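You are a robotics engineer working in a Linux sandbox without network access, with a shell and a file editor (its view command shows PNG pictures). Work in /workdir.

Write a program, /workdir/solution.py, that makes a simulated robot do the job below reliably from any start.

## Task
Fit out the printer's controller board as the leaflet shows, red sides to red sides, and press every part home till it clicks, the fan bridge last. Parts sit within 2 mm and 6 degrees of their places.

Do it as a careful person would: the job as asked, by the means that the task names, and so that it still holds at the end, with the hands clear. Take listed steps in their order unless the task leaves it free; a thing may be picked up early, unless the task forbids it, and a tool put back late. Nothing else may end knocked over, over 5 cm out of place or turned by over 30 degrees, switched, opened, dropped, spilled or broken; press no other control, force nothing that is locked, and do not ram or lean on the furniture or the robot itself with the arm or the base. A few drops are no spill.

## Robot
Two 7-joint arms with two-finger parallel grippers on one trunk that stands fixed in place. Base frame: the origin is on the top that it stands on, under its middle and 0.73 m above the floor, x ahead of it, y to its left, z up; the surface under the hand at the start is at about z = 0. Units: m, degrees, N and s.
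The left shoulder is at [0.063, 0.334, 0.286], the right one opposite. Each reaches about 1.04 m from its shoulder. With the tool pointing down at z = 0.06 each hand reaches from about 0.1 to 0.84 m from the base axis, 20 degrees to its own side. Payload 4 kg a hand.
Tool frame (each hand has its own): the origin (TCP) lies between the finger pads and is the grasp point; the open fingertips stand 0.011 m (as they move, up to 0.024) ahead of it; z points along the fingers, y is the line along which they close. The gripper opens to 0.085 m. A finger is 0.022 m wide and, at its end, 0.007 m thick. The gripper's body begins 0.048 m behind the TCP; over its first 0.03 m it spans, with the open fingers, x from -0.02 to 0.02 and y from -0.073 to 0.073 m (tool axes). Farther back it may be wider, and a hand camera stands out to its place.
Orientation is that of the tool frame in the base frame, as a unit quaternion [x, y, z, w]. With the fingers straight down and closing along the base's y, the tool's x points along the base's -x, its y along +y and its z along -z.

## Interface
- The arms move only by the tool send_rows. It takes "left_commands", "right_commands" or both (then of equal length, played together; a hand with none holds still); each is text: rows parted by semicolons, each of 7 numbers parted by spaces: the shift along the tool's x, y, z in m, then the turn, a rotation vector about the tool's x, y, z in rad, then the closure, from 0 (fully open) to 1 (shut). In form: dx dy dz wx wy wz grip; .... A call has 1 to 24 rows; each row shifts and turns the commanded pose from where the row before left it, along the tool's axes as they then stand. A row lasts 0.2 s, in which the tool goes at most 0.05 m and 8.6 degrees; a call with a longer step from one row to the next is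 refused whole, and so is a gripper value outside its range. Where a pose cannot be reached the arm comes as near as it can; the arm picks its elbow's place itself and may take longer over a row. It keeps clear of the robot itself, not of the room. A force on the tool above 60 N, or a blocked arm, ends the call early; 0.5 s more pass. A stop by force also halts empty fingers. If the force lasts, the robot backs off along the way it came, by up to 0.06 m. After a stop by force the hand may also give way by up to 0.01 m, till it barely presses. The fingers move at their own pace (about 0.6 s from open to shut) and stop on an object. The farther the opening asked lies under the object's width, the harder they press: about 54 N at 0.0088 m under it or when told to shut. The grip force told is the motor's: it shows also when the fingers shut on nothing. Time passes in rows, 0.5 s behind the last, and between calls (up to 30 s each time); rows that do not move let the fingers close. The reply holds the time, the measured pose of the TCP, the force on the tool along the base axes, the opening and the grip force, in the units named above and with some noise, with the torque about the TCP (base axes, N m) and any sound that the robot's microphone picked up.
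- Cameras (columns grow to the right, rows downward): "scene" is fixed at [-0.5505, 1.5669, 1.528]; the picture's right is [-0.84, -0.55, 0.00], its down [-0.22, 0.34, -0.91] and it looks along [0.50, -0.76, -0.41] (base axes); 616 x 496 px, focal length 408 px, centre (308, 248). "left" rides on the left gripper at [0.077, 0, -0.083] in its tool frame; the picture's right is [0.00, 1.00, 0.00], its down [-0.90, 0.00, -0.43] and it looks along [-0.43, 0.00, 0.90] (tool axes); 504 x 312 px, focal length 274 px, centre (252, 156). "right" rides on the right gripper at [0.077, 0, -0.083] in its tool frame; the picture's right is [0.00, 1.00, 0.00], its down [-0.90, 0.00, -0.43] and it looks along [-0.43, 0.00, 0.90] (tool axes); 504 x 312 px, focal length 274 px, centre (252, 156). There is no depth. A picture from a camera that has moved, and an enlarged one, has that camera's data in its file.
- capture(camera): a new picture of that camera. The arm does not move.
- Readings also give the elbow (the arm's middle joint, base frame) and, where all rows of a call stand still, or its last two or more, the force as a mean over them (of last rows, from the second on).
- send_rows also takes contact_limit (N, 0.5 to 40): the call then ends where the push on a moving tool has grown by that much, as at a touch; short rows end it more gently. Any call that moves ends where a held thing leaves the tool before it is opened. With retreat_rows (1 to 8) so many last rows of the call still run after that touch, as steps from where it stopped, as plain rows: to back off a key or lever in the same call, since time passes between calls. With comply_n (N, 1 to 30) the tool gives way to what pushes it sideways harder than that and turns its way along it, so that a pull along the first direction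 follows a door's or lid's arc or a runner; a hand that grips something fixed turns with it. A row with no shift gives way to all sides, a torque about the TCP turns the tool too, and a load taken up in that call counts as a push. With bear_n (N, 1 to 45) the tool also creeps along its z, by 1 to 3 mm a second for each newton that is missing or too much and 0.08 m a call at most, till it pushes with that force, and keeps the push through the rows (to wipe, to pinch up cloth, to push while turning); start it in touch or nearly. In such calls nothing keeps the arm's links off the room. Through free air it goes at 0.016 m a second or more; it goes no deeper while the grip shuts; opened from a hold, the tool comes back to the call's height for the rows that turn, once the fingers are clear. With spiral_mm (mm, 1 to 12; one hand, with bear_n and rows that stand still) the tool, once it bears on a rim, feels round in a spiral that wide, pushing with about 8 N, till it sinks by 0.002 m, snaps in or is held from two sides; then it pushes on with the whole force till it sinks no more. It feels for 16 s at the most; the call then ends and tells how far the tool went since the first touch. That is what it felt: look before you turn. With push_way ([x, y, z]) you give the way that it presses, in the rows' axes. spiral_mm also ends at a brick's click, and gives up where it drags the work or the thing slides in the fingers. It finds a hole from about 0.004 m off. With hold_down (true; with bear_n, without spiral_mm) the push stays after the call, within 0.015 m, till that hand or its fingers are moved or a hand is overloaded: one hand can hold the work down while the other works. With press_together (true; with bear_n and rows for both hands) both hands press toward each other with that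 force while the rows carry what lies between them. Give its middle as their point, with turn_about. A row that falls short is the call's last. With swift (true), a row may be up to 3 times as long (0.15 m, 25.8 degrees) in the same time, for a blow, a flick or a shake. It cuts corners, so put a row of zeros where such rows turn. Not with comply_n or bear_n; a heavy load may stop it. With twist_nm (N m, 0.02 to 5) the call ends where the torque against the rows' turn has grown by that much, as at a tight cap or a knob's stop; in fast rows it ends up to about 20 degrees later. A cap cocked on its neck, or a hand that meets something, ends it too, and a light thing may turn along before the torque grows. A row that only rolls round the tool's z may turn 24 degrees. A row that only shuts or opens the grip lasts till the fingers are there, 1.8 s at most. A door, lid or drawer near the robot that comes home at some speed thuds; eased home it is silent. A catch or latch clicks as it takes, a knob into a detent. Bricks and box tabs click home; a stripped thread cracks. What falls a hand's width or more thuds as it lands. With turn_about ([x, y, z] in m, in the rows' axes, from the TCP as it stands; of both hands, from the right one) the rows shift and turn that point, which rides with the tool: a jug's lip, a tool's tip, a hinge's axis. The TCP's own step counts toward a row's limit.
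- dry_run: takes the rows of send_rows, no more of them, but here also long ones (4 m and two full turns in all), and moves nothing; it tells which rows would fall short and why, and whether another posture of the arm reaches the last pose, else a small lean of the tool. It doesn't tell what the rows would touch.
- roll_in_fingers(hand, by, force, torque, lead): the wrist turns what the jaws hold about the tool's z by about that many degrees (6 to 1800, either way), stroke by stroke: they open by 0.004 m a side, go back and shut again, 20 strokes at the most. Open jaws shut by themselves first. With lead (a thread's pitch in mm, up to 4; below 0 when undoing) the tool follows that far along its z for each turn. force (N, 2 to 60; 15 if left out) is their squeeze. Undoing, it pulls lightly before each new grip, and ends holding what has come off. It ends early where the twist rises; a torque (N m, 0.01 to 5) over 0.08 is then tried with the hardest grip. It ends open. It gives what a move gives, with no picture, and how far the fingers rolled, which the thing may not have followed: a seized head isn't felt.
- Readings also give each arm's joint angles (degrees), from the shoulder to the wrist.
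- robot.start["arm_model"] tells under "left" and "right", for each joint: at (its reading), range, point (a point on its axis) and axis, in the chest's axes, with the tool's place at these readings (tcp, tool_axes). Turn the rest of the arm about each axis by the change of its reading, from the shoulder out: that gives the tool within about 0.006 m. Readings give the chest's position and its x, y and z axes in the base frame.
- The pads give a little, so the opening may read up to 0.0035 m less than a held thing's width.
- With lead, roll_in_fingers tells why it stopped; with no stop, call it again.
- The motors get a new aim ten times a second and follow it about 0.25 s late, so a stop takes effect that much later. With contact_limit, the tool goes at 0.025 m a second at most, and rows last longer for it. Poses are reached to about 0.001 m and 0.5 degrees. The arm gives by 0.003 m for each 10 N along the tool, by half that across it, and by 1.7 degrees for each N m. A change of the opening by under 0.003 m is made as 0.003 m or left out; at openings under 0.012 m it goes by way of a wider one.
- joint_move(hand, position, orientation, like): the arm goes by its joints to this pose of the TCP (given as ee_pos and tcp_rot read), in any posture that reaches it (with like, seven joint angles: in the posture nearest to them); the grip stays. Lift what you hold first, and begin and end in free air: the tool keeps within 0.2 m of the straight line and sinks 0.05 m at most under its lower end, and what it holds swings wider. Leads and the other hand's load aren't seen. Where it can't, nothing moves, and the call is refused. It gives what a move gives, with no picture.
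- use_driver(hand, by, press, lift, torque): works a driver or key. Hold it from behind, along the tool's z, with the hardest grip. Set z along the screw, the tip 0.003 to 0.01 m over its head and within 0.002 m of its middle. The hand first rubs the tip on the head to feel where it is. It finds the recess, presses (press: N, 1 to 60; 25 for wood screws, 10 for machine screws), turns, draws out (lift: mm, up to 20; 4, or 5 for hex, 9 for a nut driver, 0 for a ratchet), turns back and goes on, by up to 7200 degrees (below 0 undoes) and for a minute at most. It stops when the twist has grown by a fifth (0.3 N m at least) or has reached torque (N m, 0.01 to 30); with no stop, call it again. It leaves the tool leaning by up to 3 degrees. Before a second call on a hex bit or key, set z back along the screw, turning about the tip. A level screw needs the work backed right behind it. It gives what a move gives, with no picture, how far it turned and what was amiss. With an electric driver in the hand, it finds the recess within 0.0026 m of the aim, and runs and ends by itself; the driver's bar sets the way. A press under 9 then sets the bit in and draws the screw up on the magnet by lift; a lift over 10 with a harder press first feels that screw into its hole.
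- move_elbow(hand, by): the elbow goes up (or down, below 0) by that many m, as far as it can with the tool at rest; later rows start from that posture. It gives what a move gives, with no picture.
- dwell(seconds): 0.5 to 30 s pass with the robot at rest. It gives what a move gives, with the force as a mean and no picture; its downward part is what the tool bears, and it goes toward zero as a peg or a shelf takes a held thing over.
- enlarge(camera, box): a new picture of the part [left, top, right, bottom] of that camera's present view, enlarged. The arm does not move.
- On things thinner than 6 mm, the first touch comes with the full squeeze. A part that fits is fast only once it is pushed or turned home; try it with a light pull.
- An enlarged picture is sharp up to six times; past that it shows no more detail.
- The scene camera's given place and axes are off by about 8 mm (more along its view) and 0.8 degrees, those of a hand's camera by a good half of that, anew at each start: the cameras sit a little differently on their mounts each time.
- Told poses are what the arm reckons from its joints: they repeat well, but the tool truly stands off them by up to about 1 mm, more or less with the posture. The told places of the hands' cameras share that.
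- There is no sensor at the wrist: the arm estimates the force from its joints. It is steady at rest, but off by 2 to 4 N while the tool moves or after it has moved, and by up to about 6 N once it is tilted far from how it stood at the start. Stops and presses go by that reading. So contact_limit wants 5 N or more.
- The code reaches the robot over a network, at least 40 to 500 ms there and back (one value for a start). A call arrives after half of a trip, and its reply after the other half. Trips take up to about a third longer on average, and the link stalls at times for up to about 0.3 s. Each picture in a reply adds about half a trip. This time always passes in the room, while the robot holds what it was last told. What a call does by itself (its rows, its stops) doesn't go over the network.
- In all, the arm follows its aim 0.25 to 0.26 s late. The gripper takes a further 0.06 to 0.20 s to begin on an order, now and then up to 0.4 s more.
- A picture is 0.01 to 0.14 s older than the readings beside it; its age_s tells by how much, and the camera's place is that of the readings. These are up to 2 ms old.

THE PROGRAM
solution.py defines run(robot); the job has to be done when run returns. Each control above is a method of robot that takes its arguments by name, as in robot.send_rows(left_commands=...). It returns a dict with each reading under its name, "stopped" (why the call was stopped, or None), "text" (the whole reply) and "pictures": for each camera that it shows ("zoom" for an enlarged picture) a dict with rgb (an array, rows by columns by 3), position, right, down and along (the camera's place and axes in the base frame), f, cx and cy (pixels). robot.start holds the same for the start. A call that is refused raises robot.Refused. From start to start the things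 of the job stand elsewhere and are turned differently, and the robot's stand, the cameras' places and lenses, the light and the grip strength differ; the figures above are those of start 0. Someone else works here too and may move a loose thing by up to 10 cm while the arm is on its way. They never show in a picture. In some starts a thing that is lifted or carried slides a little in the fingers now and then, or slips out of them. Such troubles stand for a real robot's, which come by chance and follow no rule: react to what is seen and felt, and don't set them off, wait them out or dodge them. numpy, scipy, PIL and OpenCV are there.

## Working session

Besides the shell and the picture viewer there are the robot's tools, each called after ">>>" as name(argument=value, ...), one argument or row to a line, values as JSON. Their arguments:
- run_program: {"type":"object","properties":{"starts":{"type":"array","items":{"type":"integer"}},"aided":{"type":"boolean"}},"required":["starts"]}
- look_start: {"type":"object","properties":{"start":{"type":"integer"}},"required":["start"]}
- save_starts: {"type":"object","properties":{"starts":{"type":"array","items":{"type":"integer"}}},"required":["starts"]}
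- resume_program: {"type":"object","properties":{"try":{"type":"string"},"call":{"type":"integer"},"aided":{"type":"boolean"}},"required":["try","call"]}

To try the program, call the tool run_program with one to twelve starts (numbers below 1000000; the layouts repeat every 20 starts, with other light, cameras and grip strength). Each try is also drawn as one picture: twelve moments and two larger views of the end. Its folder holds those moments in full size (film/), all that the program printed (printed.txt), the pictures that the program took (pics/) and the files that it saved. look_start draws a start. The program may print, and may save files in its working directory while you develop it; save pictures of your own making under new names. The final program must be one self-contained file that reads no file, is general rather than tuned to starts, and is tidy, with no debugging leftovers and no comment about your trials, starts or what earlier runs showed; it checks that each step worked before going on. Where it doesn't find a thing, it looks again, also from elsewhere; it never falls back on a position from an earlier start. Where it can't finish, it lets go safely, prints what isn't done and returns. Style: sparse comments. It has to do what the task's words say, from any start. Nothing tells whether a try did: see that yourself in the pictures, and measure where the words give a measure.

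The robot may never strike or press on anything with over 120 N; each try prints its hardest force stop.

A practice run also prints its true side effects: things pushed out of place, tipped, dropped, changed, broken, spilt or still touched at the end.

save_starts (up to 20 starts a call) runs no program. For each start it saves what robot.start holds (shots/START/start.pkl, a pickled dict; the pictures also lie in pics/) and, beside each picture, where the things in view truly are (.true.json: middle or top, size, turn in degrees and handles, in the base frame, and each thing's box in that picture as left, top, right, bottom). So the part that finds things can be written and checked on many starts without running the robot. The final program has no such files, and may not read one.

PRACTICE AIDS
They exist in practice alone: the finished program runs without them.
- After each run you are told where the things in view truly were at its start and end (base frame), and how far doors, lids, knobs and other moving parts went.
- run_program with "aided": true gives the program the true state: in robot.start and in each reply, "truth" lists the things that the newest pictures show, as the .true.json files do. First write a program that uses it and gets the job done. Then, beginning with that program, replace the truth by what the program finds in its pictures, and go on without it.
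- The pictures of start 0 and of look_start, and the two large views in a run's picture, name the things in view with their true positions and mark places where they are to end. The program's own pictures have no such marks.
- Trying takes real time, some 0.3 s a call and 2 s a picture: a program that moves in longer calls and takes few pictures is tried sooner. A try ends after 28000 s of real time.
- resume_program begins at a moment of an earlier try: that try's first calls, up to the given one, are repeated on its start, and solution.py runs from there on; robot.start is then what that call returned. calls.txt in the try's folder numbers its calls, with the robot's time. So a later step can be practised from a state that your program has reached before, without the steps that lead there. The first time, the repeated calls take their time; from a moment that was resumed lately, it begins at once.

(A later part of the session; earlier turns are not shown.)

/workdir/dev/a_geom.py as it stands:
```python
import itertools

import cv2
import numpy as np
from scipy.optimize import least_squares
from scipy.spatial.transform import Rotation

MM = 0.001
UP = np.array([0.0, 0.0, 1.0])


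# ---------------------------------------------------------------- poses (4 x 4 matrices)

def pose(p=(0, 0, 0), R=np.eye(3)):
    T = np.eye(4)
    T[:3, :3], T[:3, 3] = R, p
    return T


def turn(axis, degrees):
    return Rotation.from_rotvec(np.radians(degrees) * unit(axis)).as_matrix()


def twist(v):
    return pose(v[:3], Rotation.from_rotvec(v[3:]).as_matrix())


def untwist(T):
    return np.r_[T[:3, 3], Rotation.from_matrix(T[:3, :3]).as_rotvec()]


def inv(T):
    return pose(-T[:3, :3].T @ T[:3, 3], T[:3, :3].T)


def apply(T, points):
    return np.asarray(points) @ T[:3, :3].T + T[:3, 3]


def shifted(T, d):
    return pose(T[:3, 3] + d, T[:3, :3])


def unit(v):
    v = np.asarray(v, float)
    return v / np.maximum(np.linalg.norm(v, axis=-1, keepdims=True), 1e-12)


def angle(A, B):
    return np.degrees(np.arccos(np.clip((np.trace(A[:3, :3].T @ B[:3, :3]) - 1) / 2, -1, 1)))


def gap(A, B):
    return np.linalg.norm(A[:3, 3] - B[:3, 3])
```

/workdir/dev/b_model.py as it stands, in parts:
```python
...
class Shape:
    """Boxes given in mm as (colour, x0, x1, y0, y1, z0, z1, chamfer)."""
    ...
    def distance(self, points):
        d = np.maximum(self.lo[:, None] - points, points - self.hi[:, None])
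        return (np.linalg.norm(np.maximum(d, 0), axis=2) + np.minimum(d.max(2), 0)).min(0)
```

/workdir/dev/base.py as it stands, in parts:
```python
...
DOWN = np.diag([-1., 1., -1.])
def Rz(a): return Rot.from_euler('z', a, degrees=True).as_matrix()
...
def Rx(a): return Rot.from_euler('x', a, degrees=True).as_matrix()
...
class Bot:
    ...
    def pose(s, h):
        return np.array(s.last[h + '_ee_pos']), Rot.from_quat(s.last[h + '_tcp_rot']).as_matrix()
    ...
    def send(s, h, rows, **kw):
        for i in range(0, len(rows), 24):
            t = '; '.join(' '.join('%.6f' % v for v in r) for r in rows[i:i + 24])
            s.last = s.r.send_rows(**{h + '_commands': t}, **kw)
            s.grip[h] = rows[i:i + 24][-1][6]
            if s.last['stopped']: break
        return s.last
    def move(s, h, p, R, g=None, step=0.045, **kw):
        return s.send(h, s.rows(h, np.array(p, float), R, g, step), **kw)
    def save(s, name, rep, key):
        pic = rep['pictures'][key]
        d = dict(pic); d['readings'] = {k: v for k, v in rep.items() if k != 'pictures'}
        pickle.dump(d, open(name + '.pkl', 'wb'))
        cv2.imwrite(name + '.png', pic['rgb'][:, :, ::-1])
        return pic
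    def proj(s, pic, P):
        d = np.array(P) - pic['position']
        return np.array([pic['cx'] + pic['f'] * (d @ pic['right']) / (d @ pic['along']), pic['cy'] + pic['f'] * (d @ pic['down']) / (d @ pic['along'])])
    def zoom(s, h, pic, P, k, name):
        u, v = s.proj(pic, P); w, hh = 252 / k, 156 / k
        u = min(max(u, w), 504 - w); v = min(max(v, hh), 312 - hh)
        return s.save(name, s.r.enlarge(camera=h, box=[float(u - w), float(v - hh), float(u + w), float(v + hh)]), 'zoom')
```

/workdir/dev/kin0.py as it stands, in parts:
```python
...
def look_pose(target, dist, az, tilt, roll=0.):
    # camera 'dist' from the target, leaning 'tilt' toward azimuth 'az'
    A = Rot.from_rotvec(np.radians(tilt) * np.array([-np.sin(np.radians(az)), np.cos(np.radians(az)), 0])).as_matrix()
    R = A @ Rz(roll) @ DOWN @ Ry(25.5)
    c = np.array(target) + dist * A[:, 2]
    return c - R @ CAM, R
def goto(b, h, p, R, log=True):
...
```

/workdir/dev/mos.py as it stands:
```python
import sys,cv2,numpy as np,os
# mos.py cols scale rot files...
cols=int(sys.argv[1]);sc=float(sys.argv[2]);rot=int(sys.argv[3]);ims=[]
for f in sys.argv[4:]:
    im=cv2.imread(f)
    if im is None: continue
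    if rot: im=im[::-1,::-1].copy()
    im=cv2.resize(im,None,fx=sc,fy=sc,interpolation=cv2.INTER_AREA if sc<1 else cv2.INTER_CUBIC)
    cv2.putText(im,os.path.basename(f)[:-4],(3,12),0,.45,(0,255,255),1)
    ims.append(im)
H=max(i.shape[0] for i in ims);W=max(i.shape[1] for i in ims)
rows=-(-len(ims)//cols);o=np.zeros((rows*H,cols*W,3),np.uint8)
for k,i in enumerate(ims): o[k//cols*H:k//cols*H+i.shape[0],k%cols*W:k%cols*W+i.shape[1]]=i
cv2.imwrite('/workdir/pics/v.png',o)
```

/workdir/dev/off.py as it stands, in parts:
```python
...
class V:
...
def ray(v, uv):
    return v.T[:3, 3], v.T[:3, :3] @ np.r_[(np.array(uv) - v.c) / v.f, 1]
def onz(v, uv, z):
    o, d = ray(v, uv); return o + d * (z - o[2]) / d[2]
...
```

View /workdir/pics/v.png

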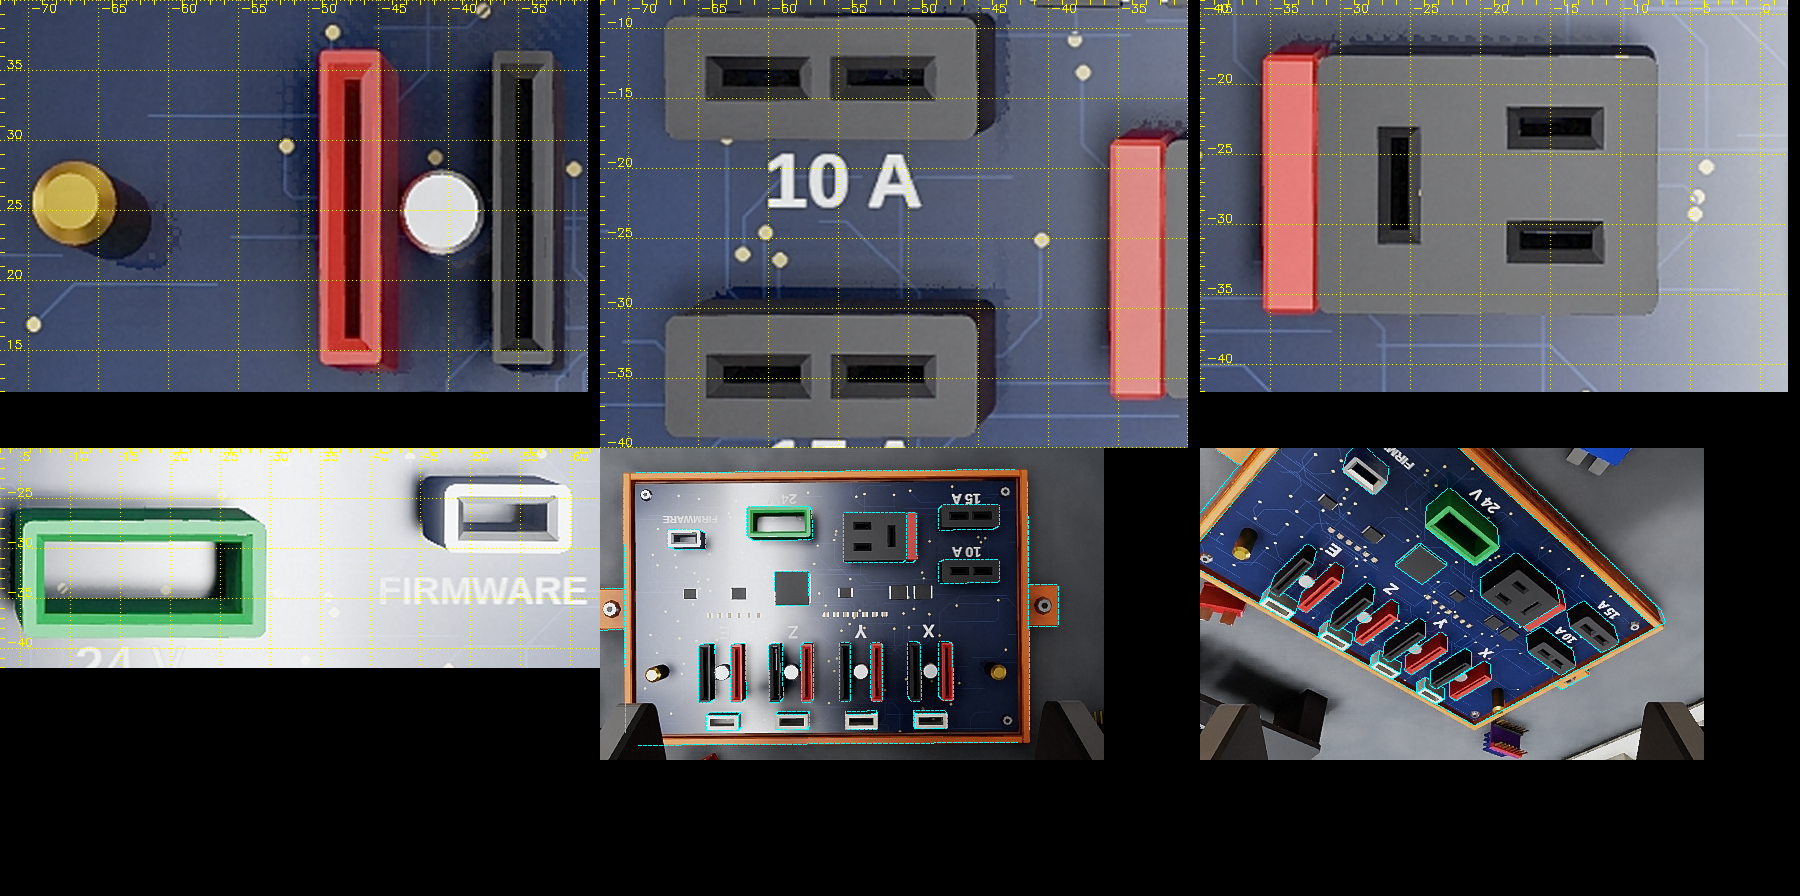

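```bash
cd /workdir; cat dev/base.py dev/kin0.py > solution.py; cat >> solution.py <<'EOF'

def run(robot):
    b = Bot(robot)
    def shot(n, h, P=None, k=2):
        robot.dwell(seconds=1)
        pic = b.save(n, robot.capture(camera=h), h)
        if P is not None: b.zoom(h, pic, P, k, n + '_z')
    H = np.array([0.28, 0.0, 0.17])
    b.move('right', [0.33, -0.3, 0.35], DOWN)
    pic = robot.start['pictures']['scene']
    u, v = b.proj(pic, [-0.03, 0, 0.4])
    b.save('pole', robot.enlarge(camera='scene', box=[u - 120, v - 100, u + 120, v + 100]), 'zoom')
    RA = Rx(-45) @ Rz(-90) @ DOWN
    RB = Rx(45) @ DOWN
    goto(b, 'left', H - RA[:, 2] * 0.024, RA)
    b.move('left', H - RA[:, 2] * 0.024, RA, g=0.8)
    for i, (az, tilt, roll, d) in enumerate([(-90, 45, 90, .3), (-45, 60, 135, .3), (-90, 75, 90, .3), (-135, 60, 45, .3)]):
        P = H - RA[:, 2] * 0.08
        p, R = look_pose(P, d, az, tilt, roll)
        if goto(b, 'right', p, R): shot(f'g{i}', 'right', P, 1.8)
    goto(b, 'right', H - RB[:, 2] * 0.1, RB)
    b.move('right', H - RB[:, 2] * 0.1, RB, g=0.8)
    for d in (0.07, 0.055, 0.045, 0.04, 0.037):
        r = b.move('right', H - RB[:, 2] * d, RB, step=0.01)
        print(d, (H - b.pose('right')[0]) @ RB[:, 2], r['stopped'], r['right_wrist_force'], r['right_opening'], [l for l in r['text'].split('\n') if 'reach' in l or 'clear' in l])
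    shot('hr', 'right', H, 3); shot('hl', 'left', H, 3)
    r = b.move('right', H - RB[:, 2] * 0.028, RB, step=0.002, contact_limit=6)
    print(r['text'], (H - b.pose('right')[0]) @ RB[:, 2])
    b.move('right', H - RB[:, 2] * 0.15, RB)
    goto(b, 'right', np.array([0.33, -0.3, 0.35]), DOWN)
    for g in (0, .3, .5, .65, .8, .9, 1):
        r = b.send('left', [[0, 0, 0, 0, 0, 0, g]] * 4)
        print(g, r['left_opening'], r['left_gripper_force'])
        shot(f'f{int(g*100):03d}', 'left', H, 2.5)
    b.send('left', [[0, 0, 0, 0, 0, 0, 0]] * 4)
    for i, (az, tilt, roll, d) in enumerate([(0, 60, 180, .33), (60, 60, 240, .33)]):
        P = [0, 0, .12]
        p, R = look_pose(P, d, az, tilt, roll - 360 * (roll > 180))
        if goto(b, 'left', p, R): shot(f'p{i}', 'left')
EOF
```

```text
(no output)
```

>>> run_program(
  starts=[0],
)

```text
start 0: the program ran to its end; ended at 115 s after 68 calls; force stops 0; side effects: none; picture: runs/006_start0/film.png
truly, at the start (base frame, m): blue motor driver middle [0.276, 0.426, 0.012], turned -137.0 degrees; blue motor driver middle [0.319, 0.285, 0.007], turned -169.0 degrees; red fuse middle [0.329, 0.118, 0.01], turned 119.0 degrees; grey relay middle [0.308, 0.061, 0.008], turned -91.0 degrees; memory stick middle [0.344, 0.379, 0.028], turned -92.0 degrees; fan bridge middle [0.384, 0.122, 0.022], turned -88.0 degrees; controller leaflet middle [0.529, 0.175, 0.133], turned -90.0 degrees; driver holder middle [0.289, 0.38, 0.008], turned -92.0 degrees; fuse holder middle [0.285, -0.015, 0.008], turned -90.0 degrees
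truly, at the end (base frame, m): blue motor driver middle [0.067, 0.215, 0.007], turned -86.0 degrees; grey relay middle [0.308, 0.061, 0.008], turned -91.0 degrees; green terminal plug middle [0.125, 0.074, 0.007], turned 154.0 degrees; fan bridge middle [0.384, 0.122, 0.022], turned -88.0 degrees; black thumb nut middle [0.28, -0.366, 0.083], turned -90.0 degrees; fuse holder middle [0.285, -0.015, 0.008], turned -90.0 degrees; feed knob middle [0.28, -0.405, 0.087], turned -90.0 degrees; extruder cover middle [0.28, -0.405, 0.072], turned -90.0 degrees; extruder leaflet middle [0.529, -0.405, 0.133], turned -90.0 degrees; new drive gear middle [0.25, -0.255, 0.01], turned -90.0 degrees; controller leaflet middle [0.529, 0.175, 0.133], turned -90.0 degrees
-0.0002]
goto [  38.   -5.   -0.  100.  -16.   73. -125.] [33.2, -4.7, -4.0, 99.6, -16.4, 73.4, -124.0] 26.9 None [-0.0004  0.0006  0.0003] [ 0.0009 -0.0005  0.0002]
goto [ 19.  24.   0.  78. -31.  94. -62.] [17.7, 23.6, -2.2, 78.3, -30.0, 93.6, -62.8] 32.6 None [ 0.0004  0.     -0.0002] [-0.0002  0.0001  0.    ]
goto [ -7.  -3.   0. 132. -53.  70. -56.] [0.5, -3.5, 7.3, 132.3, -53.1, 70.1, -55.4] 37.6 None [-0.0004 -0.0006 -0.0002] [ 0.0003  0.     -0.0001]
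goto [ 93. -21.  -0. 124.  31.  56. 119.] [90.9, -20.4, -1.1, 123.7, 29.5, 55.8, 120.6] 49.0 None [ 0.0001  0.     -0.0002] [0.0004 0.0001 0.    ]
goto [  10.    4.    0.  138.  -64.   51. -142.] [12.7, 3.7, 2.6, 137.8, -64.0, 50.9, -141.9] 64.7 None [ 0.0003  0.0002 -0.0003] [0.0003 0.0001 0.0005]
0.07 0.06950859659063761 None [0.2, 1.6, 1.4] 0.0171 []
0.055 0.05543717164502531 None [-0.8, 0.0, 1.4] 0.0171 []
0.045 0.04475985924910845 None [0.4, -0.2, 1.6] 0.0171 []
0.04 0.03952726906832799 None [-1.4, 0.2, 1.5] 0.0171 []
0.037 0.0379716341497176 None [-0.6, 1.3, 1.3] 0.0171 []
time_s: 76.5
left_ee_pos: [0.2809, 0.0189, 0.1846]
left_tcp_rot: [0.654, 0.655, -0.267, 0.268]
left_wrist_force: [0.3, -2.0, 1.6]
left_wrist_torque: [0.52, 0.14, -0.04]
left_opening: 0.0171
left_gripper_force: 0.2
left_joint angles: [24.0, 15.1, 1.2, 140.7, -86.6, 40.6, -35.4]
left_elbow: [0.1628, 0.2899, 0.692]
right_ee_pos: [0.2809, -0.0229, 0.193]
right_tcp_rot: [-0.001, 0.925, 0.381, 0.001]
right_wrist_force: [0.3, 0.5, 1.1]
right_wrist_torque: [-0.35, -0.06, -0.1]
right_opening: 0.0171
right_gripper_force: 0.0
right_joint angles: [16.9, 13.9, -5.7, 140.2, -83.3, 39.6, -128.2]
right_elbow: [0.157, -0.3059, 0.6939]
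right joints allow a turn about the tool's z of: [40.0, -300.0]
chest position: [0.0002, -0.0002, 0.2859]
chest axes: [[1.0, 0.0, 0.0], [0.0, 1.0, 0.0], [0.0, 0.0, 1.0]]
stopped in row 5 (right hand): the force on the tool changed by as much as was asked (hand on the other arm); the commanded pose now lies on the row's line, as far along as the tool got 0.03245620125646252
goto [ -80.  -19.  -63.  104.  -17.   86. -160.] [-82.5, -17.6, -64.9, 102.3, -15.8, 85.6, -160.0] 82.4 None [ 0.     -0.0006 -0.0005] [-0.0002 -0.0004 -0.    ]
0 0.0851 0.0
0.3 0.0593 0.0
0.5 0.0426 0.1
0.65 0.0304 0.0
0.8 0.0171 0.2
0.9 0.0087 0.1
1 0.0 43.4
goto [ 49.  23.  -0.  96. -25.  85. -41.] [47.7, 23.5, -1.2, 96.2, -24.7, 85.1, -41.2] 113.3 None [0.0003 0.0001 0.0004] [ 0.0003 -0.0004  0.0002]
no ik [0.08765947 0.15183066 0.26021081]
```

```bash
cd /workdir/runs/006_start0; python3 ../../dev/mos.py 4 1 0 g?_z.png hr.png hr_z.png hl.png hl_z.png f000.png f050_z.png f080_z.png f100_z.png p0.png pole.png
```

```text
(no output)
```

View /workdir/pics/v.png

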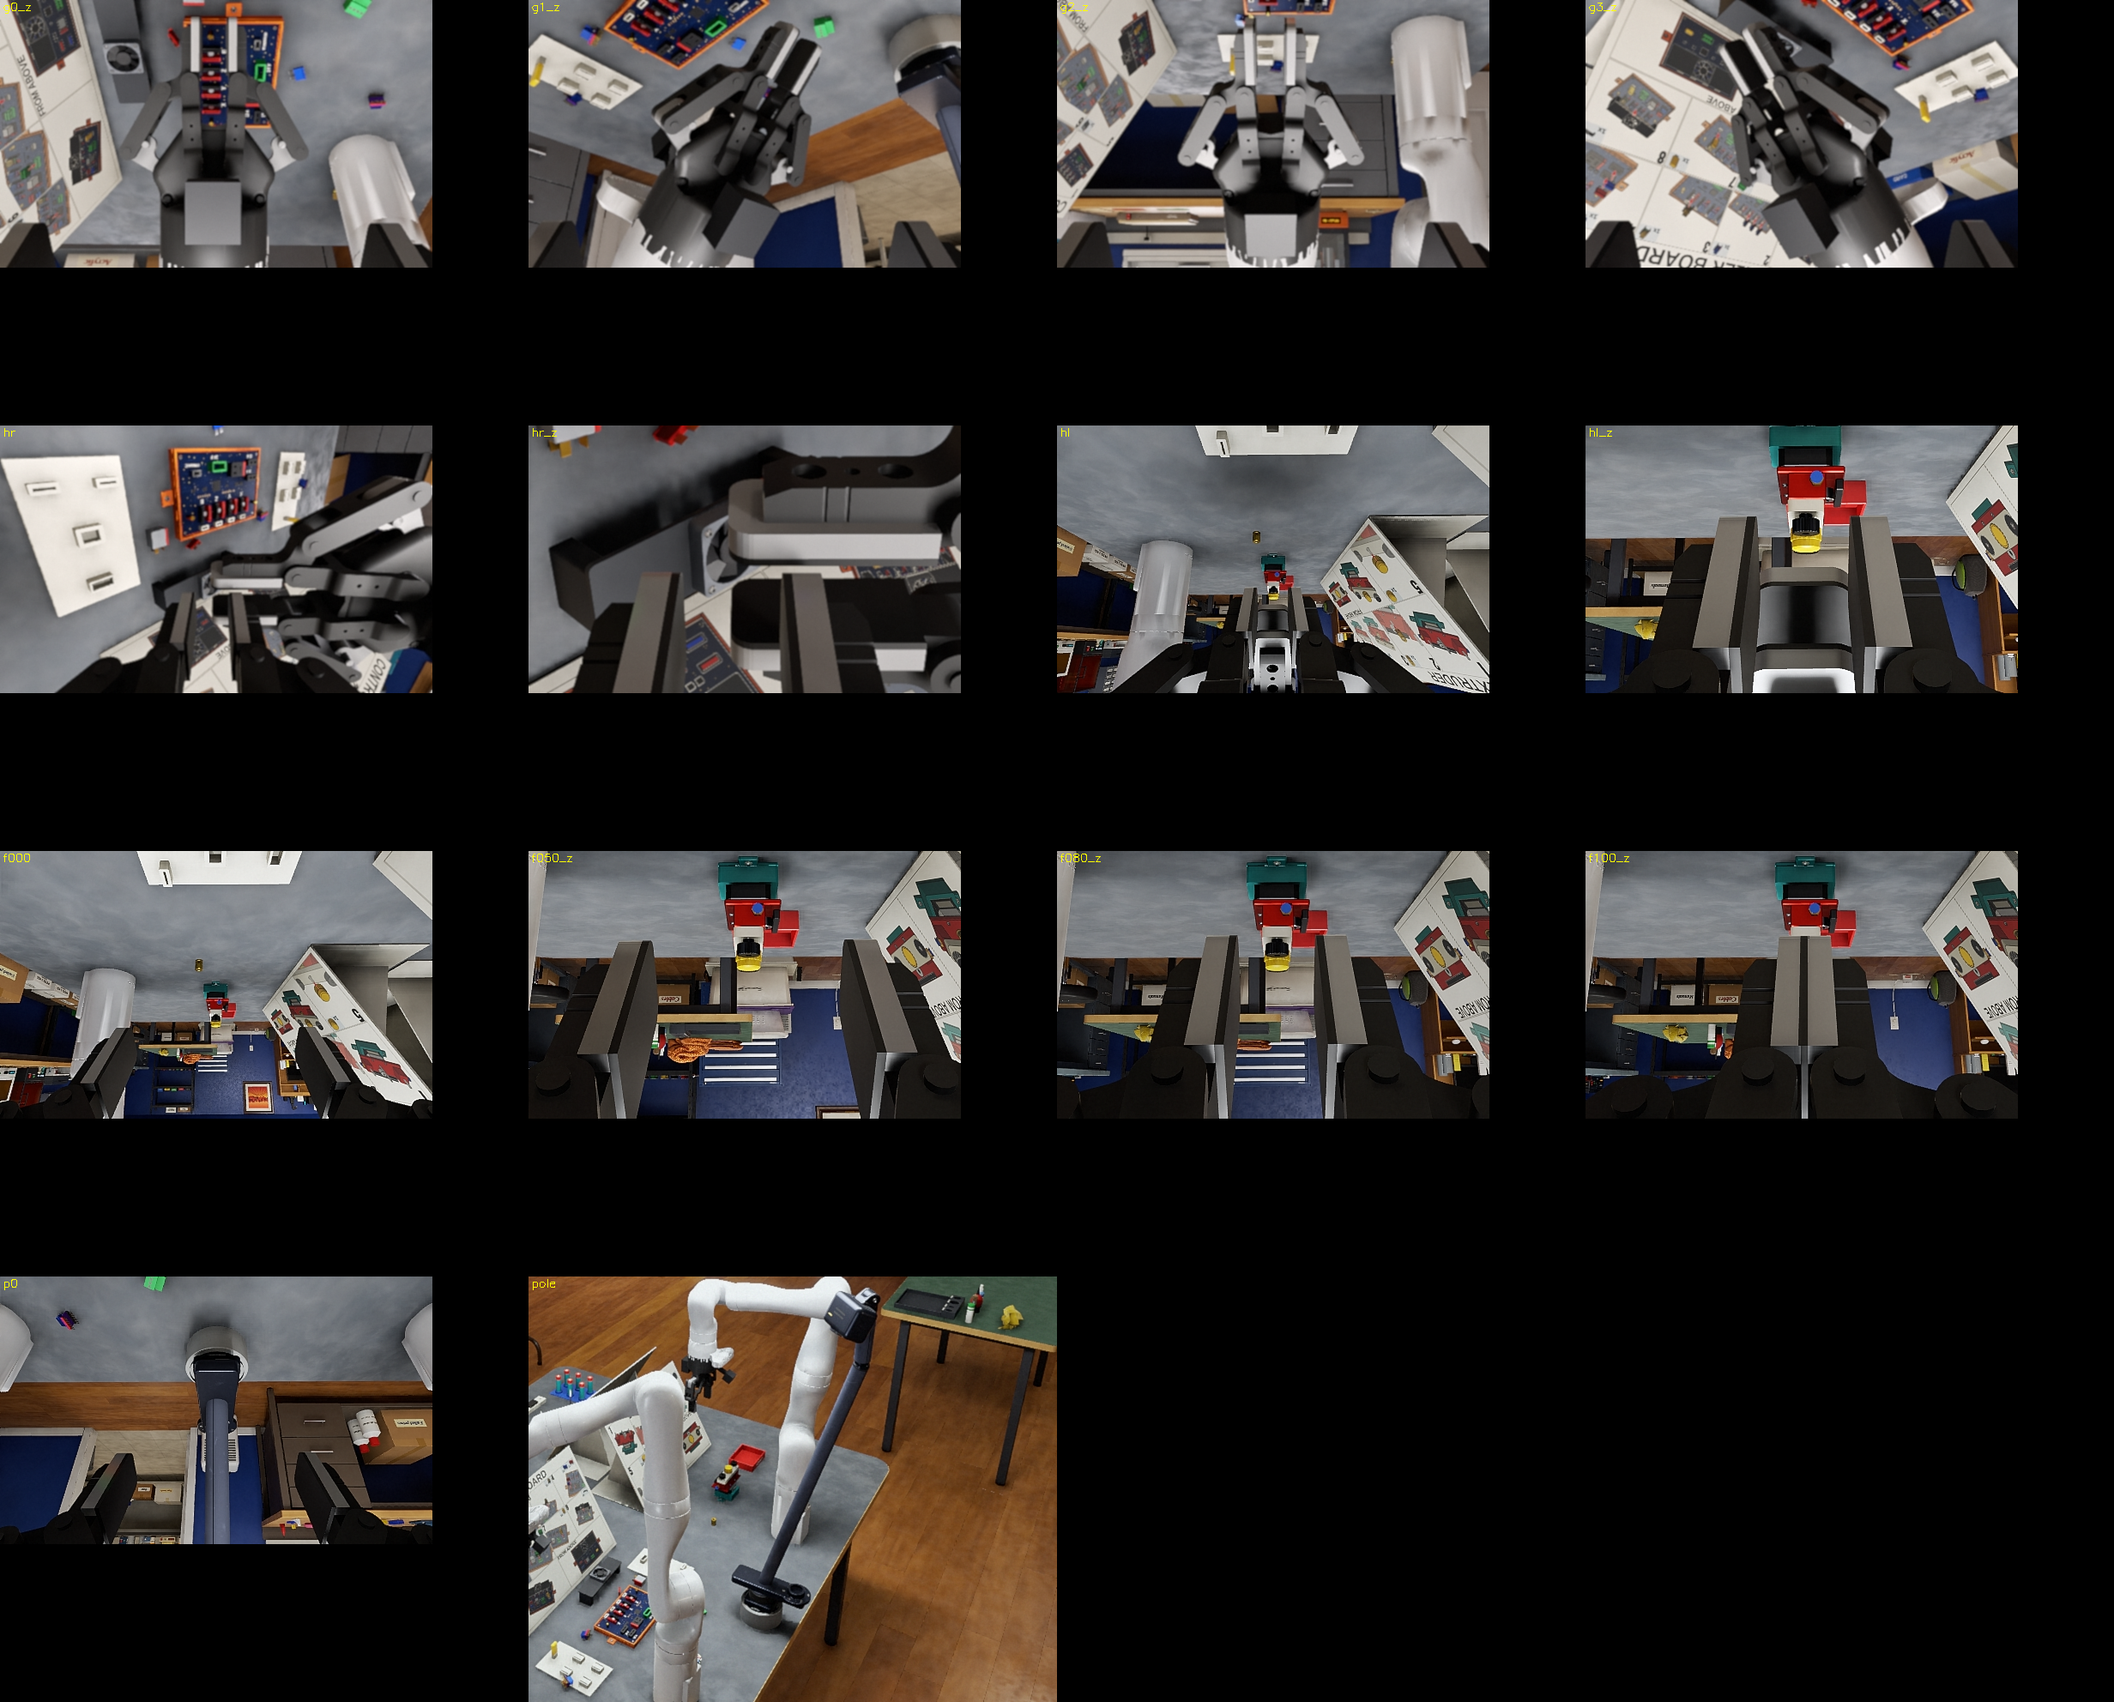

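```bash
cd /workdir
cat > dev/c_arm.py <<'EOF'
# ---------------------------------------------------------------- arm and gripper geometry

HANDS = ("left", "right")
OTHER = {"left": "right", "right": "left"}
SIDE = {"left": 1.0, "right": -1.0}
JOINT_SIGN = {"left": np.array([-1.0, 1, 1, 1, 1, 1, 1]), "right": np.array([1.0, 1, -1, 1, -1, 1, -1])}
LINKS = np.array([[0, 5.4, 128.3], [0, 6.4, 210.4], [0, -6.4, 210.4], [0, -6.4, 208.4], [0, -0.2, 106], [0, 0, 167.4], [0, 0, 142.1]]) * MM
JOINT_MAX = np.radians([175, 126, 175, 145, 175, 117, 175])
JOINT_MIN = np.radians([-175, -126, -175, 2, -175, -117, -175])
JOINT_COST = np.array([1, 1, 0.8, 1, 0.4, 0.4, 0.25])
UPPER_ARM, FOREARM, HAND_LENGTH = 0.4208, 0.3144, 0.3095
FULL_OPENING = 0.0851
DOWN = np.diag([-1.0, 1.0, -1.0])
CAMERA = pose((0.077, 0, -0.083), turn((0, 1, 0), -25.55) @ turn(UP, 90))


def axis_turns(a, k):
    i, j = (k + 1) % 3, (k + 2) % 3
    R = np.zeros(a.shape + (3, 3))
    R[..., i, i] = R[..., j, j] = np.cos(a)
    R[..., j, i], R[..., i, j], R[..., k, k] = np.sin(a), -np.sin(a), 1
    return R


def forward(hand, q):
    """Joint places (the last one is the TCP) and tool axes for rows of joint angles."""
    q = np.atleast_2d(q) * JOINT_SIGN[hand]
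    places, R = [np.tile([0.06, 0.33 * SIDE[hand], 0.1575], (len(q), 1))], np.eye(3)
    for i in range(7):
        R = R @ axis_turns(q[:, i], 1 if i % 2 else 2)
        places.append(places[-1] + R @ (LINKS[i] * [1, SIDE[hand], 1]))
    return np.stack(places, 1), R * [-1, -1, 1]


SWIVEL, SHOULDER_FLIP, WRIST_FLIP = np.array(list(itertools.product(np.radians([0, -15, 15, -30, 30, -50, 50, -70, 70]), (1, -1), (1, -1)))).T


def postures(hand, T):
    """Joint angles for a fixed set of elbow swivels and branches, with each one's room to the joint ends."""
    R, aim = T[:3, :3], np.tile(T[:3, 3], (len(SWIVEL), 1))
    for _ in range(3):
        reach = aim - HAND_LENGTH * R[:, 2] - [0.06, 0.33 * SIDE[hand], 0.2858]
        length = np.clip(np.linalg.norm(reach, axis=1), 0.15, 0.733)[:, None]
        u = unit(reach)
        v = unit(UP - u[:, 2:] * u)
        ahead = (length ** 2 + UPPER_ARM ** 2 - FOREARM ** 2) / (2 * length)
        elbow = ahead * u + np.sqrt(UPPER_ARM ** 2 - ahead ** 2) * (np.cos(SWIVEL)[:, None] * v + np.sin(SWIVEL)[:, None] * np.cross(u, v))
        q1, q2 = np.arctan2(SHOULDER_FLIP * elbow[:, 1], SHOULDER_FLIP * elbow[:, 0]), SHOULDER_FLIP * np.arccos(elbow[:, 2] / UPPER_ARM)
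        M = axis_turns(q1, 2) @ axis_turns(q2, 1)
        fore = unit(np.einsum("nji,nj->ni", M, length * u - elbow))
        q3, q4 = np.arctan2(fore[:, 1], fore[:, 0]), np.arccos(fore[:, 2])
        W = (M @ axis_turns(q3, 2) @ axis_turns(q4, 1)).transpose(0, 2, 1) @ (R * [-1, -1, 1])
        s = WRIST_FLIP
        q = np.stack([q1, q2, q3, q4, np.arctan2(s * W[:, 1, 2], s * W[:, 0, 2]), s * np.arccos(np.clip(W[:, 2, 2], -1, 1)),
                      np.arctan2(s * W[:, 2, 1], -s * W[:, 2, 0])], 1) * JOINT_SIGN[hand]
        miss = T[:3, 3] - forward(hand, q)[0][:, -1]
        aim = aim + miss
    room = np.minimum(q - JOINT_MIN, JOINT_MAX - q)
    room[:, 3] = np.minimum(2 * (JOINT_MAX[3] - q[:, 3]), q[:, 3] - np.radians(12))
    room[:, 5] = np.minimum(room[:, 5], np.abs(q[:, 5]))
    return q, np.where(np.linalg.norm(miss, axis=1) < 0.003, np.degrees(room.min(1)), -1)


def tip_reach(opening):
    """How far the fingertips stand ahead of the TCP."""
    return np.sqrt(0.0571 ** 2 - (opening / 2 - 0.0049) ** 2) - 0.0325


def hand_balls(opening):
    """Balls (x, y, z, radius) that cover the gripper behind its pads, its camera and the wrist."""
    w, tip = opening / 2, tip_reach(opening)
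    knuckle = 0.052 + 0.2 * w
    half = [(0, w + 0.014, tip - 0.036, 0.014), (0, (w + 0.016 + knuckle) / 2, tip / 2 - 0.055, 0.016), (0, knuckle, -0.066, 0.015),
            (0, 0.025, -0.07, 0.028), (0.055, 0.025, -0.165, 0.024)]
    middle = [(0, 0, -0.105, 0.04), (0, 0, -0.14, 0.044), (0.08, 0, -0.098, 0.025), (0.05, 0, -0.11, 0.02)]
    return np.array(half + [(x, -y, z, r) for x, y, z, r in half] + middle)


def finger_points(opening):
    """Points on the two pads and the links right behind them."""
    pad = itertools.product(np.linspace(-11, 11, 7), (0, 3.5, 7), (0, -4, -8, -13, -19, -26))
    link = [(x, y, z) for x in (-7, 0, 7) for y, z in ((10, -8), (12.5, -13), (14, -19), (17, -26))]
    P = np.array(list(pad) + link) * MM + [0, opening / 2, tip_reach(opening)]
    return np.r_[P, P * [1, -1, 1]]


def finger_shape(opening):
    w, tip = opening / 2 / MM, tip_reach(opening) / MM
    half = [(-11, 11, w, w + 7, tip - 37.5, tip), (-7, 7, w + 7, w + 14, tip - 50, tip - 7), (-19, 19, w + 2, w + 30, -55, tip - 38)]
    boxes = [("dark", *b, 0) for b in half] + [("dark", x0, x1, -y1, -y0, z0, z1, 0) for x0, x1, y0, y1, z0, z1 in half]
    return Shape(boxes + [("dark", -22, 22, -70, 70, -140, -48, 0)], blank=("dark",))


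def chain(a, b, count, radius):
    t = np.linspace(0, 1, count)[:, None]
    P = np.asarray(a, float)[..., None, :] * (1 - t) + np.asarray(b, float)[..., None, :] * t
    return np.concatenate([P, np.full(P.shape[:-1] + (1,), radius)], -1)


def arm_balls(hand, q, opening, load=0.0):
    """Balls of upper arm (first 7), forearm (next 6), wrist and hand for rows of joint angles."""
    P, R = forward(hand, q)
    w, tip = opening / 2, tip_reach(opening)
    local = np.r_[hand_balls(opening), [(0, s * (w + 0.004), tip - 0.012, 0.014) for s in (-1, 1)], [(0, 0, tip, load)]]
    held = np.concatenate([P[:, -1:] + local[:, :3] @ R.transpose(0, 2, 1), np.broadcast_to(local[:, 3:], (len(P), len(local), 1))], 2)
    return np.concatenate([chain(P[:, 1], P[:, 3], 7, 0.052), chain(P[:, 3], P[:, 5], 6, 0.048), chain(P[:, 5], P[:, 6], 4, 0.044)[:, 1:], held], 1)


TRUNK = np.r_[chain((-0.02, 0, 0.02), (-0.02, 0, 0.07), 2, 0.05), chain((0.03, 0, 0.1), (-0.08, 0, 0.1), 4, 0.03),
              chain((-0.025, 0, 0.14), (-0.17, 0, 0.8), 18, 0.026), [(-0.12, 0, 0.82, 0.08)]]
COLUMNS = np.concatenate([chain((0.06, y, 0.01), (0.06, y, 0.29), 9, 0.051) for y in (0.33, -0.33)])


def ball_gap(a, b):
    return (np.linalg.norm(a[..., :, None, :3] - b[..., None, :, :3], axis=-1) - a[..., :, None, 3] - b[..., None, :, 3]).min((-1, -2))


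def view_pose(target, distance, azimuth=0.0, lean=0.0, roll=0.0):
    """Tool pose whose camera looks at a point from above, leaning toward an azimuth."""
    tilt = turn(turn(UP, azimuth) @ [0, 1, 0], lean)
    return pose(np.asarray(target) + distance * tilt[:, 2], tilt @ turn(UP, roll) @ np.array([[0.0, 1, 0], [1, 0, 0], [0, 0, -1]])) @ inv(CAMERA)


EOF
cat > dev/t3.py <<'EOF'
exec(open('/workdir/dev/off.py').read());exec(open('/workdir/dev/c_arm.py').read())
d=pickle.load(open('/workdir/shots/0/start.pkl','rb'));p=d['pictures']['right']
T=pose(d['right_ee_pos'],Rotation.from_quat(d['right_tcp_rot']).as_matrix())
print((T@CAMERA).round(4),p['right'],p['down'],p['along'])
import time;t=time.time();q,r=postures('right',T);print(time.time()-t,np.degrees(q[:8]).round(1),r[:8])
print(view_pose((.26,0,0),.3))
v=V('/workdir/runs/006_start0/p0.pkl');w=V('/workdir/runs/006_start0/pole.pkl')
def ony(v,uv,y=0):
    o,d=ray(v,uv);return (o+d*(y-o[1])/d[1]).round(3)
k=2464/2156
for n,uv in dict(base=(776,1650),basetop=(776,1633),barfront=(750,1605),barback=(822,1632),pole0=(786,1605),pole1=(878,1395),head=(865,1340)).items(): print(n,ony(w,(uv[0]*k-616,uv[1]*k-1488)))
for n,uv in dict(basefront=(220,1354),barfront=(222,1388)).items(): print(n,onz(v,(uv[0]*k,uv[1]*k-1488),0 if n[2]=='s' else .1))
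EOF
python3 dev/t3.py
```

```text
[[-0.     0.902  0.431  0.296]
 [ 1.     0.     0.     0.047]
 [-0.     0.431 -0.902  0.413]
 [ 0.     0.     0.     1.   ]] [0. 1. 0.] [ 0.902 -0.     0.431] [ 0.431  0.    -0.902]
0.0013921260833740234 [[  50.1   24.8    0.    70.2   -0.    84.9  129.9]
 [  50.2   24.8   -0.    70.2 -180.   -84.9  -50.2]
 [-132.6  -24.8 -180.    70.4   -0.    84.9  132.6]
 [-132.6  -24.8 -180.    70.4  180.   -84.9  -47.4]
 [  67.2   25.9   28.5   71.   -12.1   86.   139.7]
 [  67.2   25.9   28.5   71.   167.9  -86.   -40.3]
 [-116.3  -26.7 -152.2   69.6  -12.1   86.5  142.2]
 [-116.2  -26.7 -152.2   69.6  167.9  -86.5  -37.8]] [32.064 -5.    -5.    -5.    30.988  7.06  22.789  7.107]
[[-0.902  0.    -0.431  0.294]
 [ 0.     1.     0.    -0.   ]
 [ 0.431  0.    -0.902  0.192]
 [ 0.     0.     0.     1.   ]]
base [0.013 0.    0.009]
basetop [0.017 0.    0.059]
barfront [0.088 0.    0.109]
barback [-0.09   0.     0.115]
pole0 [-0.    0.    0.15]
pole1 [-0.142  0.     0.733]
head [-0.104  0.     0.841]
basefront [0.041 0.001 0.   ]
barfront [ 0.079 -0.002  0.1  ]
```

```bash
cd /workdir; python3 - <<'EOF'
s=open('dev/c_arm.py').read()
a=s.index('TRUNK =');b=s.index('COLUMNS =')
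s=s[:a]+'''TRUNK = np.r_[chain((0, 0, 0.01), (0, 0, 0.06), 3, 0.046), chain((0.06, 0, 0.105), (-0.07, 0, 0.105), 7, 0.029),
              chain((0, 0, 0.14), (-0.15, 0, 0.77), 24, 0.024), [(-0.11, 0, 0.83, 0.08)]]
'''+s[b:]
open('dev/c_arm.py','w').write(s)
EOF
cat > dev/f_motion.py <<'EOF'
# ---------------------------------------------------------------- moving the arms

class Trouble(Exception):
    """A step did not work out; the caller looks again and retries."""


def rows_between(start, goal, closure, step=0.04, degrees=8.0):
    d = inv(start) @ goal
    spin = untwist(d)[3:]
    n = int(max(1, np.ceil(np.linalg.norm(d[:3, 3]) / step), np.ceil(np.degrees(np.linalg.norm(spin)) / degrees)))
    return [[*Rotation.from_rotvec(-spin * i / n).apply(d[:3, 3] / n), *spin / n, closure] for i in range(n)]


class Arms:
    """Both arms, their cameras, and the things that they have to keep clear of."""

    def __init__(self, robot):
        self.robot, self.reply = robot, robot.start
        self.closure = {h: 0.0 for h in HANDS}
        self.mount = {h: np.eye(4) for h in HANDS}
        self.load = {h: None for h in HANDS}
        self.things = []
        self.sounds = []
        self.random = np.random.default_rng(0)

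    def call(self, control, **arguments):
        self.reply = getattr(self.robot, control)(**arguments)
        self.sounds += [line for line in self.reply["text"].splitlines() if line.startswith("sound")]
        return self.reply

    def tool(self, hand):
        return pose(self.reply[hand + "_ee_pos"], Rotation.from_quat(self.reply[hand + "_tcp_rot"]).as_matrix())

    def joints(self, hand):
        return np.radians(self.reply[hand + "_joint angles"])

    def opening(self, hand):
        return self.reply[hand + "_opening"]

    def force(self, hand):
        return np.array(self.reply[hand + "_wrist_force"])

    def send(self, hand, rows, **options):
        for i in range(0, len(rows), 24):
            text = "; ".join(" ".join(f"{v:.6f}" for v in row) for row in rows[i:i + 24])
            if self.call("send_rows", **{hand + "_commands": text}, **options)["stopped"]:
                break
        return self.reply["stopped"]

    def still(self, hand, count):
        return [[0, 0, 0, 0, 0, 0, self.closure[hand]]] * count

    def line(self, hand, goal, step=0.03, settle=2, **options):
        """Straight move; gives the reason if it was stopped."""
        rows = rows_between(self.tool(hand), goal, self.closure[hand], step)
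        return self.send(hand, rows + self.still(hand, settle), **options)

    def set_opening(self, hand, width):
        self.closure[hand] = float(np.clip(1 - width / FULL_OPENING, 0, 1))
        self.send(hand, self.still(hand, 3))

    def balls(self, hand, q=None, opening=None):
        q = self.joints(hand) if q is None else q
        opening = self.opening(hand) if opening is None else opening
        return arm_balls(hand, q, opening, 1.3 * self.load[hand].shape.radius if self.load[hand] else 0.0)

    def room_gap(self, balls, things):
        centres, radii = balls[..., :3].reshape(-1, 3), balls[..., 3].ravel()
        free = centres[:, 2] - radii
        for thing in things:
            local = apply(inv(thing.pose), centres)
            near = np.linalg.norm(local - thing.shape.middle, axis=1) - radii < thing.shape.radius + 0.05
            if near.any():
                free[near] = np.minimum(free[near], thing.shape.distance(local[near]) - radii[near])
        return free.reshape(balls.shape[:-1]).min(-1)

    def standing(self):
        return [t for t in self.things if t.pose is not None and t not in self.load.values()]

    def own_gap(self, hand, balls):
        columns = COLUMNS[COLUMNS[:, 1] * SIDE[hand] < 0]
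        return np.min([ball_gap(balls, np.r_[TRUNK, columns]), ball_gap(balls[:, 11:], COLUMNS), ball_gap(balls[:, 14:], balls[:, :5])], 0)

    def clearance(self, hand, q, opening=None, other=True):
        balls = self.balls(hand, q, opening)
        free = np.minimum(self.own_gap(hand, balls), self.room_gap(balls[:, 4:], self.standing()))
        return np.minimum(free, ball_gap(balls, self.balls(OTHER[hand])[0]) - 0.01) if other else free

    def choices(self, hand, goal, then=(), opening=None, other=True, margin=0.008):
        """Good postures at a goal from which the poses in 'then' can be reached too, the cheapest first."""
        q, room = postures(hand, goal)
        last = q
        for T in then:
            following, more = postures(hand, T)
            room = np.where(np.abs(following - last).max(1) < 1.3, np.minimum(room, more), -1)
            index = np.flatnonzero(room > 5)
            if len(index):
                room[index[self.own_gap(hand, self.balls(hand, following[index], opening)) < 0.004]] = -1
            last = following
        index = np.flatnonzero(room > 5)
        if len(index):
            index = index[self.clearance(hand, q[index], opening, other) > margin]
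        cost = np.abs(q - self.joints(hand)) @ JOINT_COST + 2.5 * np.abs(SWIVEL) + 15 / np.maximum(room, 1)
        return [(cost[i], q[i]) for i in sorted(index, key=lambda i: cost[i])]

    def path_clear(self, hand, a, b):
        t = np.linspace(0, 1, 3 + int(np.abs(b - a) @ JOINT_COST / 0.05))
        q = a + (b - a) * t[:, None]
        tcp = forward(hand, q)[0][:, -1]
        along = np.clip((tcp - tcp[0]) @ unit(tcp[-1] - tcp[0]), 0, np.linalg.norm(tcp[-1] - tcp[0]))
        stray = np.linalg.norm(tcp - tcp[0] - along[:, None] * unit(tcp[-1] - tcp[0]), axis=1).max()
        if stray > 0.17 or tcp[:, 2].min() < min(tcp[0, 2], tcp[-1, 2]) - 0.04:
            return False
        free = self.clearance(hand, q)
        travelled = np.abs(b - a) @ JOINT_COST * t
        needed = np.minimum(0.02, np.minimum(free[0] + 0.03 * travelled, free[-1] + 0.03 * travelled[::-1]) - 0.003)
        return bool((free >= needed).all())

    def route(self, hand, goal):
        """Joint waypoints from the present posture to a goal posture, or None."""
        start = self.joints(hand)
        if self.path_clear(hand, start, goal):
            return [goal]
        outward, inward = [], []
        for trial in range(60):
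            via = start + (goal - start) * self.random.uniform(0.1, 0.9) + self.random.normal(0, 0.05 + 0.01 * trial, 7)
            via[1] -= np.sign(via[1]) * self.random.uniform(0, 0.4)
            via = np.clip(via, JOINT_MIN + 0.15, JOINT_MAX - 0.1)
            if self.clearance(hand, via)[0] < 0.03:
                continue
            first, second = self.path_clear(hand, start, via), self.path_clear(hand, via, goal)
            if first and second:
                return [via, goal]
            for a, b in [(via, v) for v in inward[-3:] if first] + [(v, via) for v in outward[-3:] if second]:
                if self.path_clear(hand, a, b):
                    return [a, b, goal]
            outward += [via] * first
            inward += [via] * second
        return None

    def follow(self, hand, way, goal):
        for q in way:
            places, R = forward(hand, q)
            T = goal if q is way[-1] else pose(places[0, -1], R[0])
            self.call("joint_move", hand=hand, position=T[:3, 3].tolist(), like=np.degrees(q).tolist(),
                      orientation=Rotation.from_matrix(T[:3, :3]).as_quat().tolist())
            if self.reply["stopped"]:
                raise Trouble(f"the {hand} arm was stopped: {self.reply['stopped']}")

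    def travel(self, hand, goal, then=(), may_park=True):
        """Go to a pose through free air; the other arm makes way if it has to."""
        for _, q in self.choices(hand, goal, then)[:4]:
            way = self.route(hand, q)
            if way:
                try:
                    return self.follow(hand, way, goal)
                except self.robot.Refused as refusal:
                    debug("refused", refusal)
        if not may_park:
            raise Trouble(f"no way for the {hand} arm")
        self.park(OTHER[hand])
        self.travel(hand, goal, then, may_park=False)

    def park(self, hand):
        """Take a hand out to its own side, keeping its turn if it can."""
        spot = np.array([0.3, 0.55 * SIDE[hand], 0.33])
        if np.linalg.norm(self.tool(hand)[:3, 3] - spot) < 0.02:
            return
        goals = [pose(spot, turn(UP, a) @ DOWN) for a in range(0, 360, 45)]
        for goal in sorted(goals, key=lambda T: min([c for c, _ in self.choices(hand, T)], default=99))[:3]:
            try:
                return self.travel(hand, goal, may_park=False)
            except Trouble:
                continue
        raise Trouble(f"the {hand} arm cannot make way")

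    def picture(self, hand, point=None, size=None):
        """The whole view, or an enlargement in which a thing of that size at that point fits."""
        if point is None:
            return View(self, hand, self.call("capture", camera=hand)["pictures"][hand])
        x, y, z = apply(inv(self.tool(hand) @ CAMERA @ self.mount[hand]), point)
        half = PICTURE / 2 / np.clip(PICTURE[1] * z / (FOCAL * size), 1, 6)
        centre = np.clip(PICTURE / 2 + FOCAL * np.array([x, y]) / z, half, PICTURE - half)
        box = np.r_[centre - half, centre + half].tolist()
        return View(self, hand, self.call("enlarge", camera=hand, box=box)["pictures"]["zoom"])


EOF
cat > dev/tmp_collect.py <<'EOF'
import pickle, time
PICTURE, FOCAL = np.array([504., 312.]), 273.9
def debug(*a): print(*a)
class View:
    def __init__(s, arms, hand, pic):
        s.pic = dict(pic); s.pic['hand'] = hand; s.pic['readings'] = {k: v for k, v in arms.reply.items() if k != 'pictures'}
    def save(s, n):
        pickle.dump(s.pic, open(n + '.pkl', 'wb')); return s.pic
class Thing:
    def __init__(s, shape, T): s.shape, s.pose = shape, T
def run(robot):
    a = Arms(robot)
    a.things.append(Thing(Shape([('white', 0, 300, -1200, 1200, 0, 283, 0)], blank=('white',)), pose((0.385, 0, 0), turn((0, 1, 0), 20))))
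    for h in HANDS:
        T = a.tool(h); a.line(h, pose((T[0, 3], T[1, 3], 0.37), T[:3, :3]))
    def go(h, T):
        try: a.travel(h, T)
        except Trouble as e: print(e); return False
        a.call('dwell', seconds=0.6); return True
    def tiles(h, n):
        p = a.picture(h).save(n)
        for i, (u, v) in enumerate(((0, 0), (252, 0), (0, 156), (252, 156))):
            View(a, h, a.call('enlarge', camera=h, box=[u, v, u + 252, v + 156])['pictures']['zoom']).save(f'{n}_t{i}')
        return p
    a.park('left')
    go('right', view_pose((.24, .1, 0), .5, roll=0))
    p = a.picture('right').save('first')
    hsv = cv2.cvtColor(p['rgb'], cv2.COLOR_RGB2HSV)
    vv, uu = np.nonzero((hsv[..., 0] > 6) & (hsv[..., 0] < 20) & (hsv[..., 1] > 110) & (hsv[..., 2] > 110))
    d = p['along'] + ((uu - 252) / p['f'])[:, None] * p['right'] + ((vv - 156) / p['f'])[:, None] * p['down']
    P = p['position'] + d * ((0.012 - p['position'][2]) / d[:, 2])[:, None]
    P = P[(abs(P[:, 0] - .26) < .065) & (P[:, 1] > -.15) & (P[:, 1] < .4)]
    yb = min((-.025, .075, .175, .225, .275), key=lambda y: -((abs(P[:, 1] - y) < .1).sum()))
    print('yb', yb)
    B = np.array([.26, yb, .012])
    for h in ('right', 'left'):
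        s = SIDE[h]
        for i, (x, dy, roll) in enumerate(((.25, .2 * s, 0), (.22, .12 * s, 180))):
            if go(h, view_pose((x, yb + dy, 0), .48, roll=roll)): tiles(h, f'{h}_s{i}')
        n = 0
        for az, lean, roll, d in [(90 * s, 35, -90 * s, .24), (0, 25, 180, .24), (-90 * s, 35, 90 * s, .24), (180, 25, 0, .26), (-45 * s, 30, 30 * s, .24), (-135 * s, 35, -30 * s, .24)]:
            for dd in (0, .08, .16):
                T = view_pose(B, d + dd, az, lean, roll)
                if a.choices(h, T, other=False):
                    if go(h, T):
                        a.picture(h).save(f'{h}_b{n}'); a.picture(h, B, .14).save(f'{h}_b{n}_z')
                        for j, dy in enumerate((.04, -.04)): a.picture(h, B + [0, dy, 0], .085).save(f'{h}_b{n}_{j}')
                        n += 1
                    break
        print(h, n, a.reply['time_s'])
        if go(h, view_pose((.2, .15 * s, 0), .3, roll=0)) or 1:
            for w in (.03,):
                a.set_opening(h, w); a.picture(h, apply(a.tool(h), (0, 0, .005)), .05).save(f'{h}_fing')
            a.set_opening(h, .085)
        a.park(h)
EOF
cat dev/a_geom.py dev/b_model.py dev/c_arm.py dev/f_motion.py dev/tmp_collect.py > solution.py
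```

```text
(no output)
```

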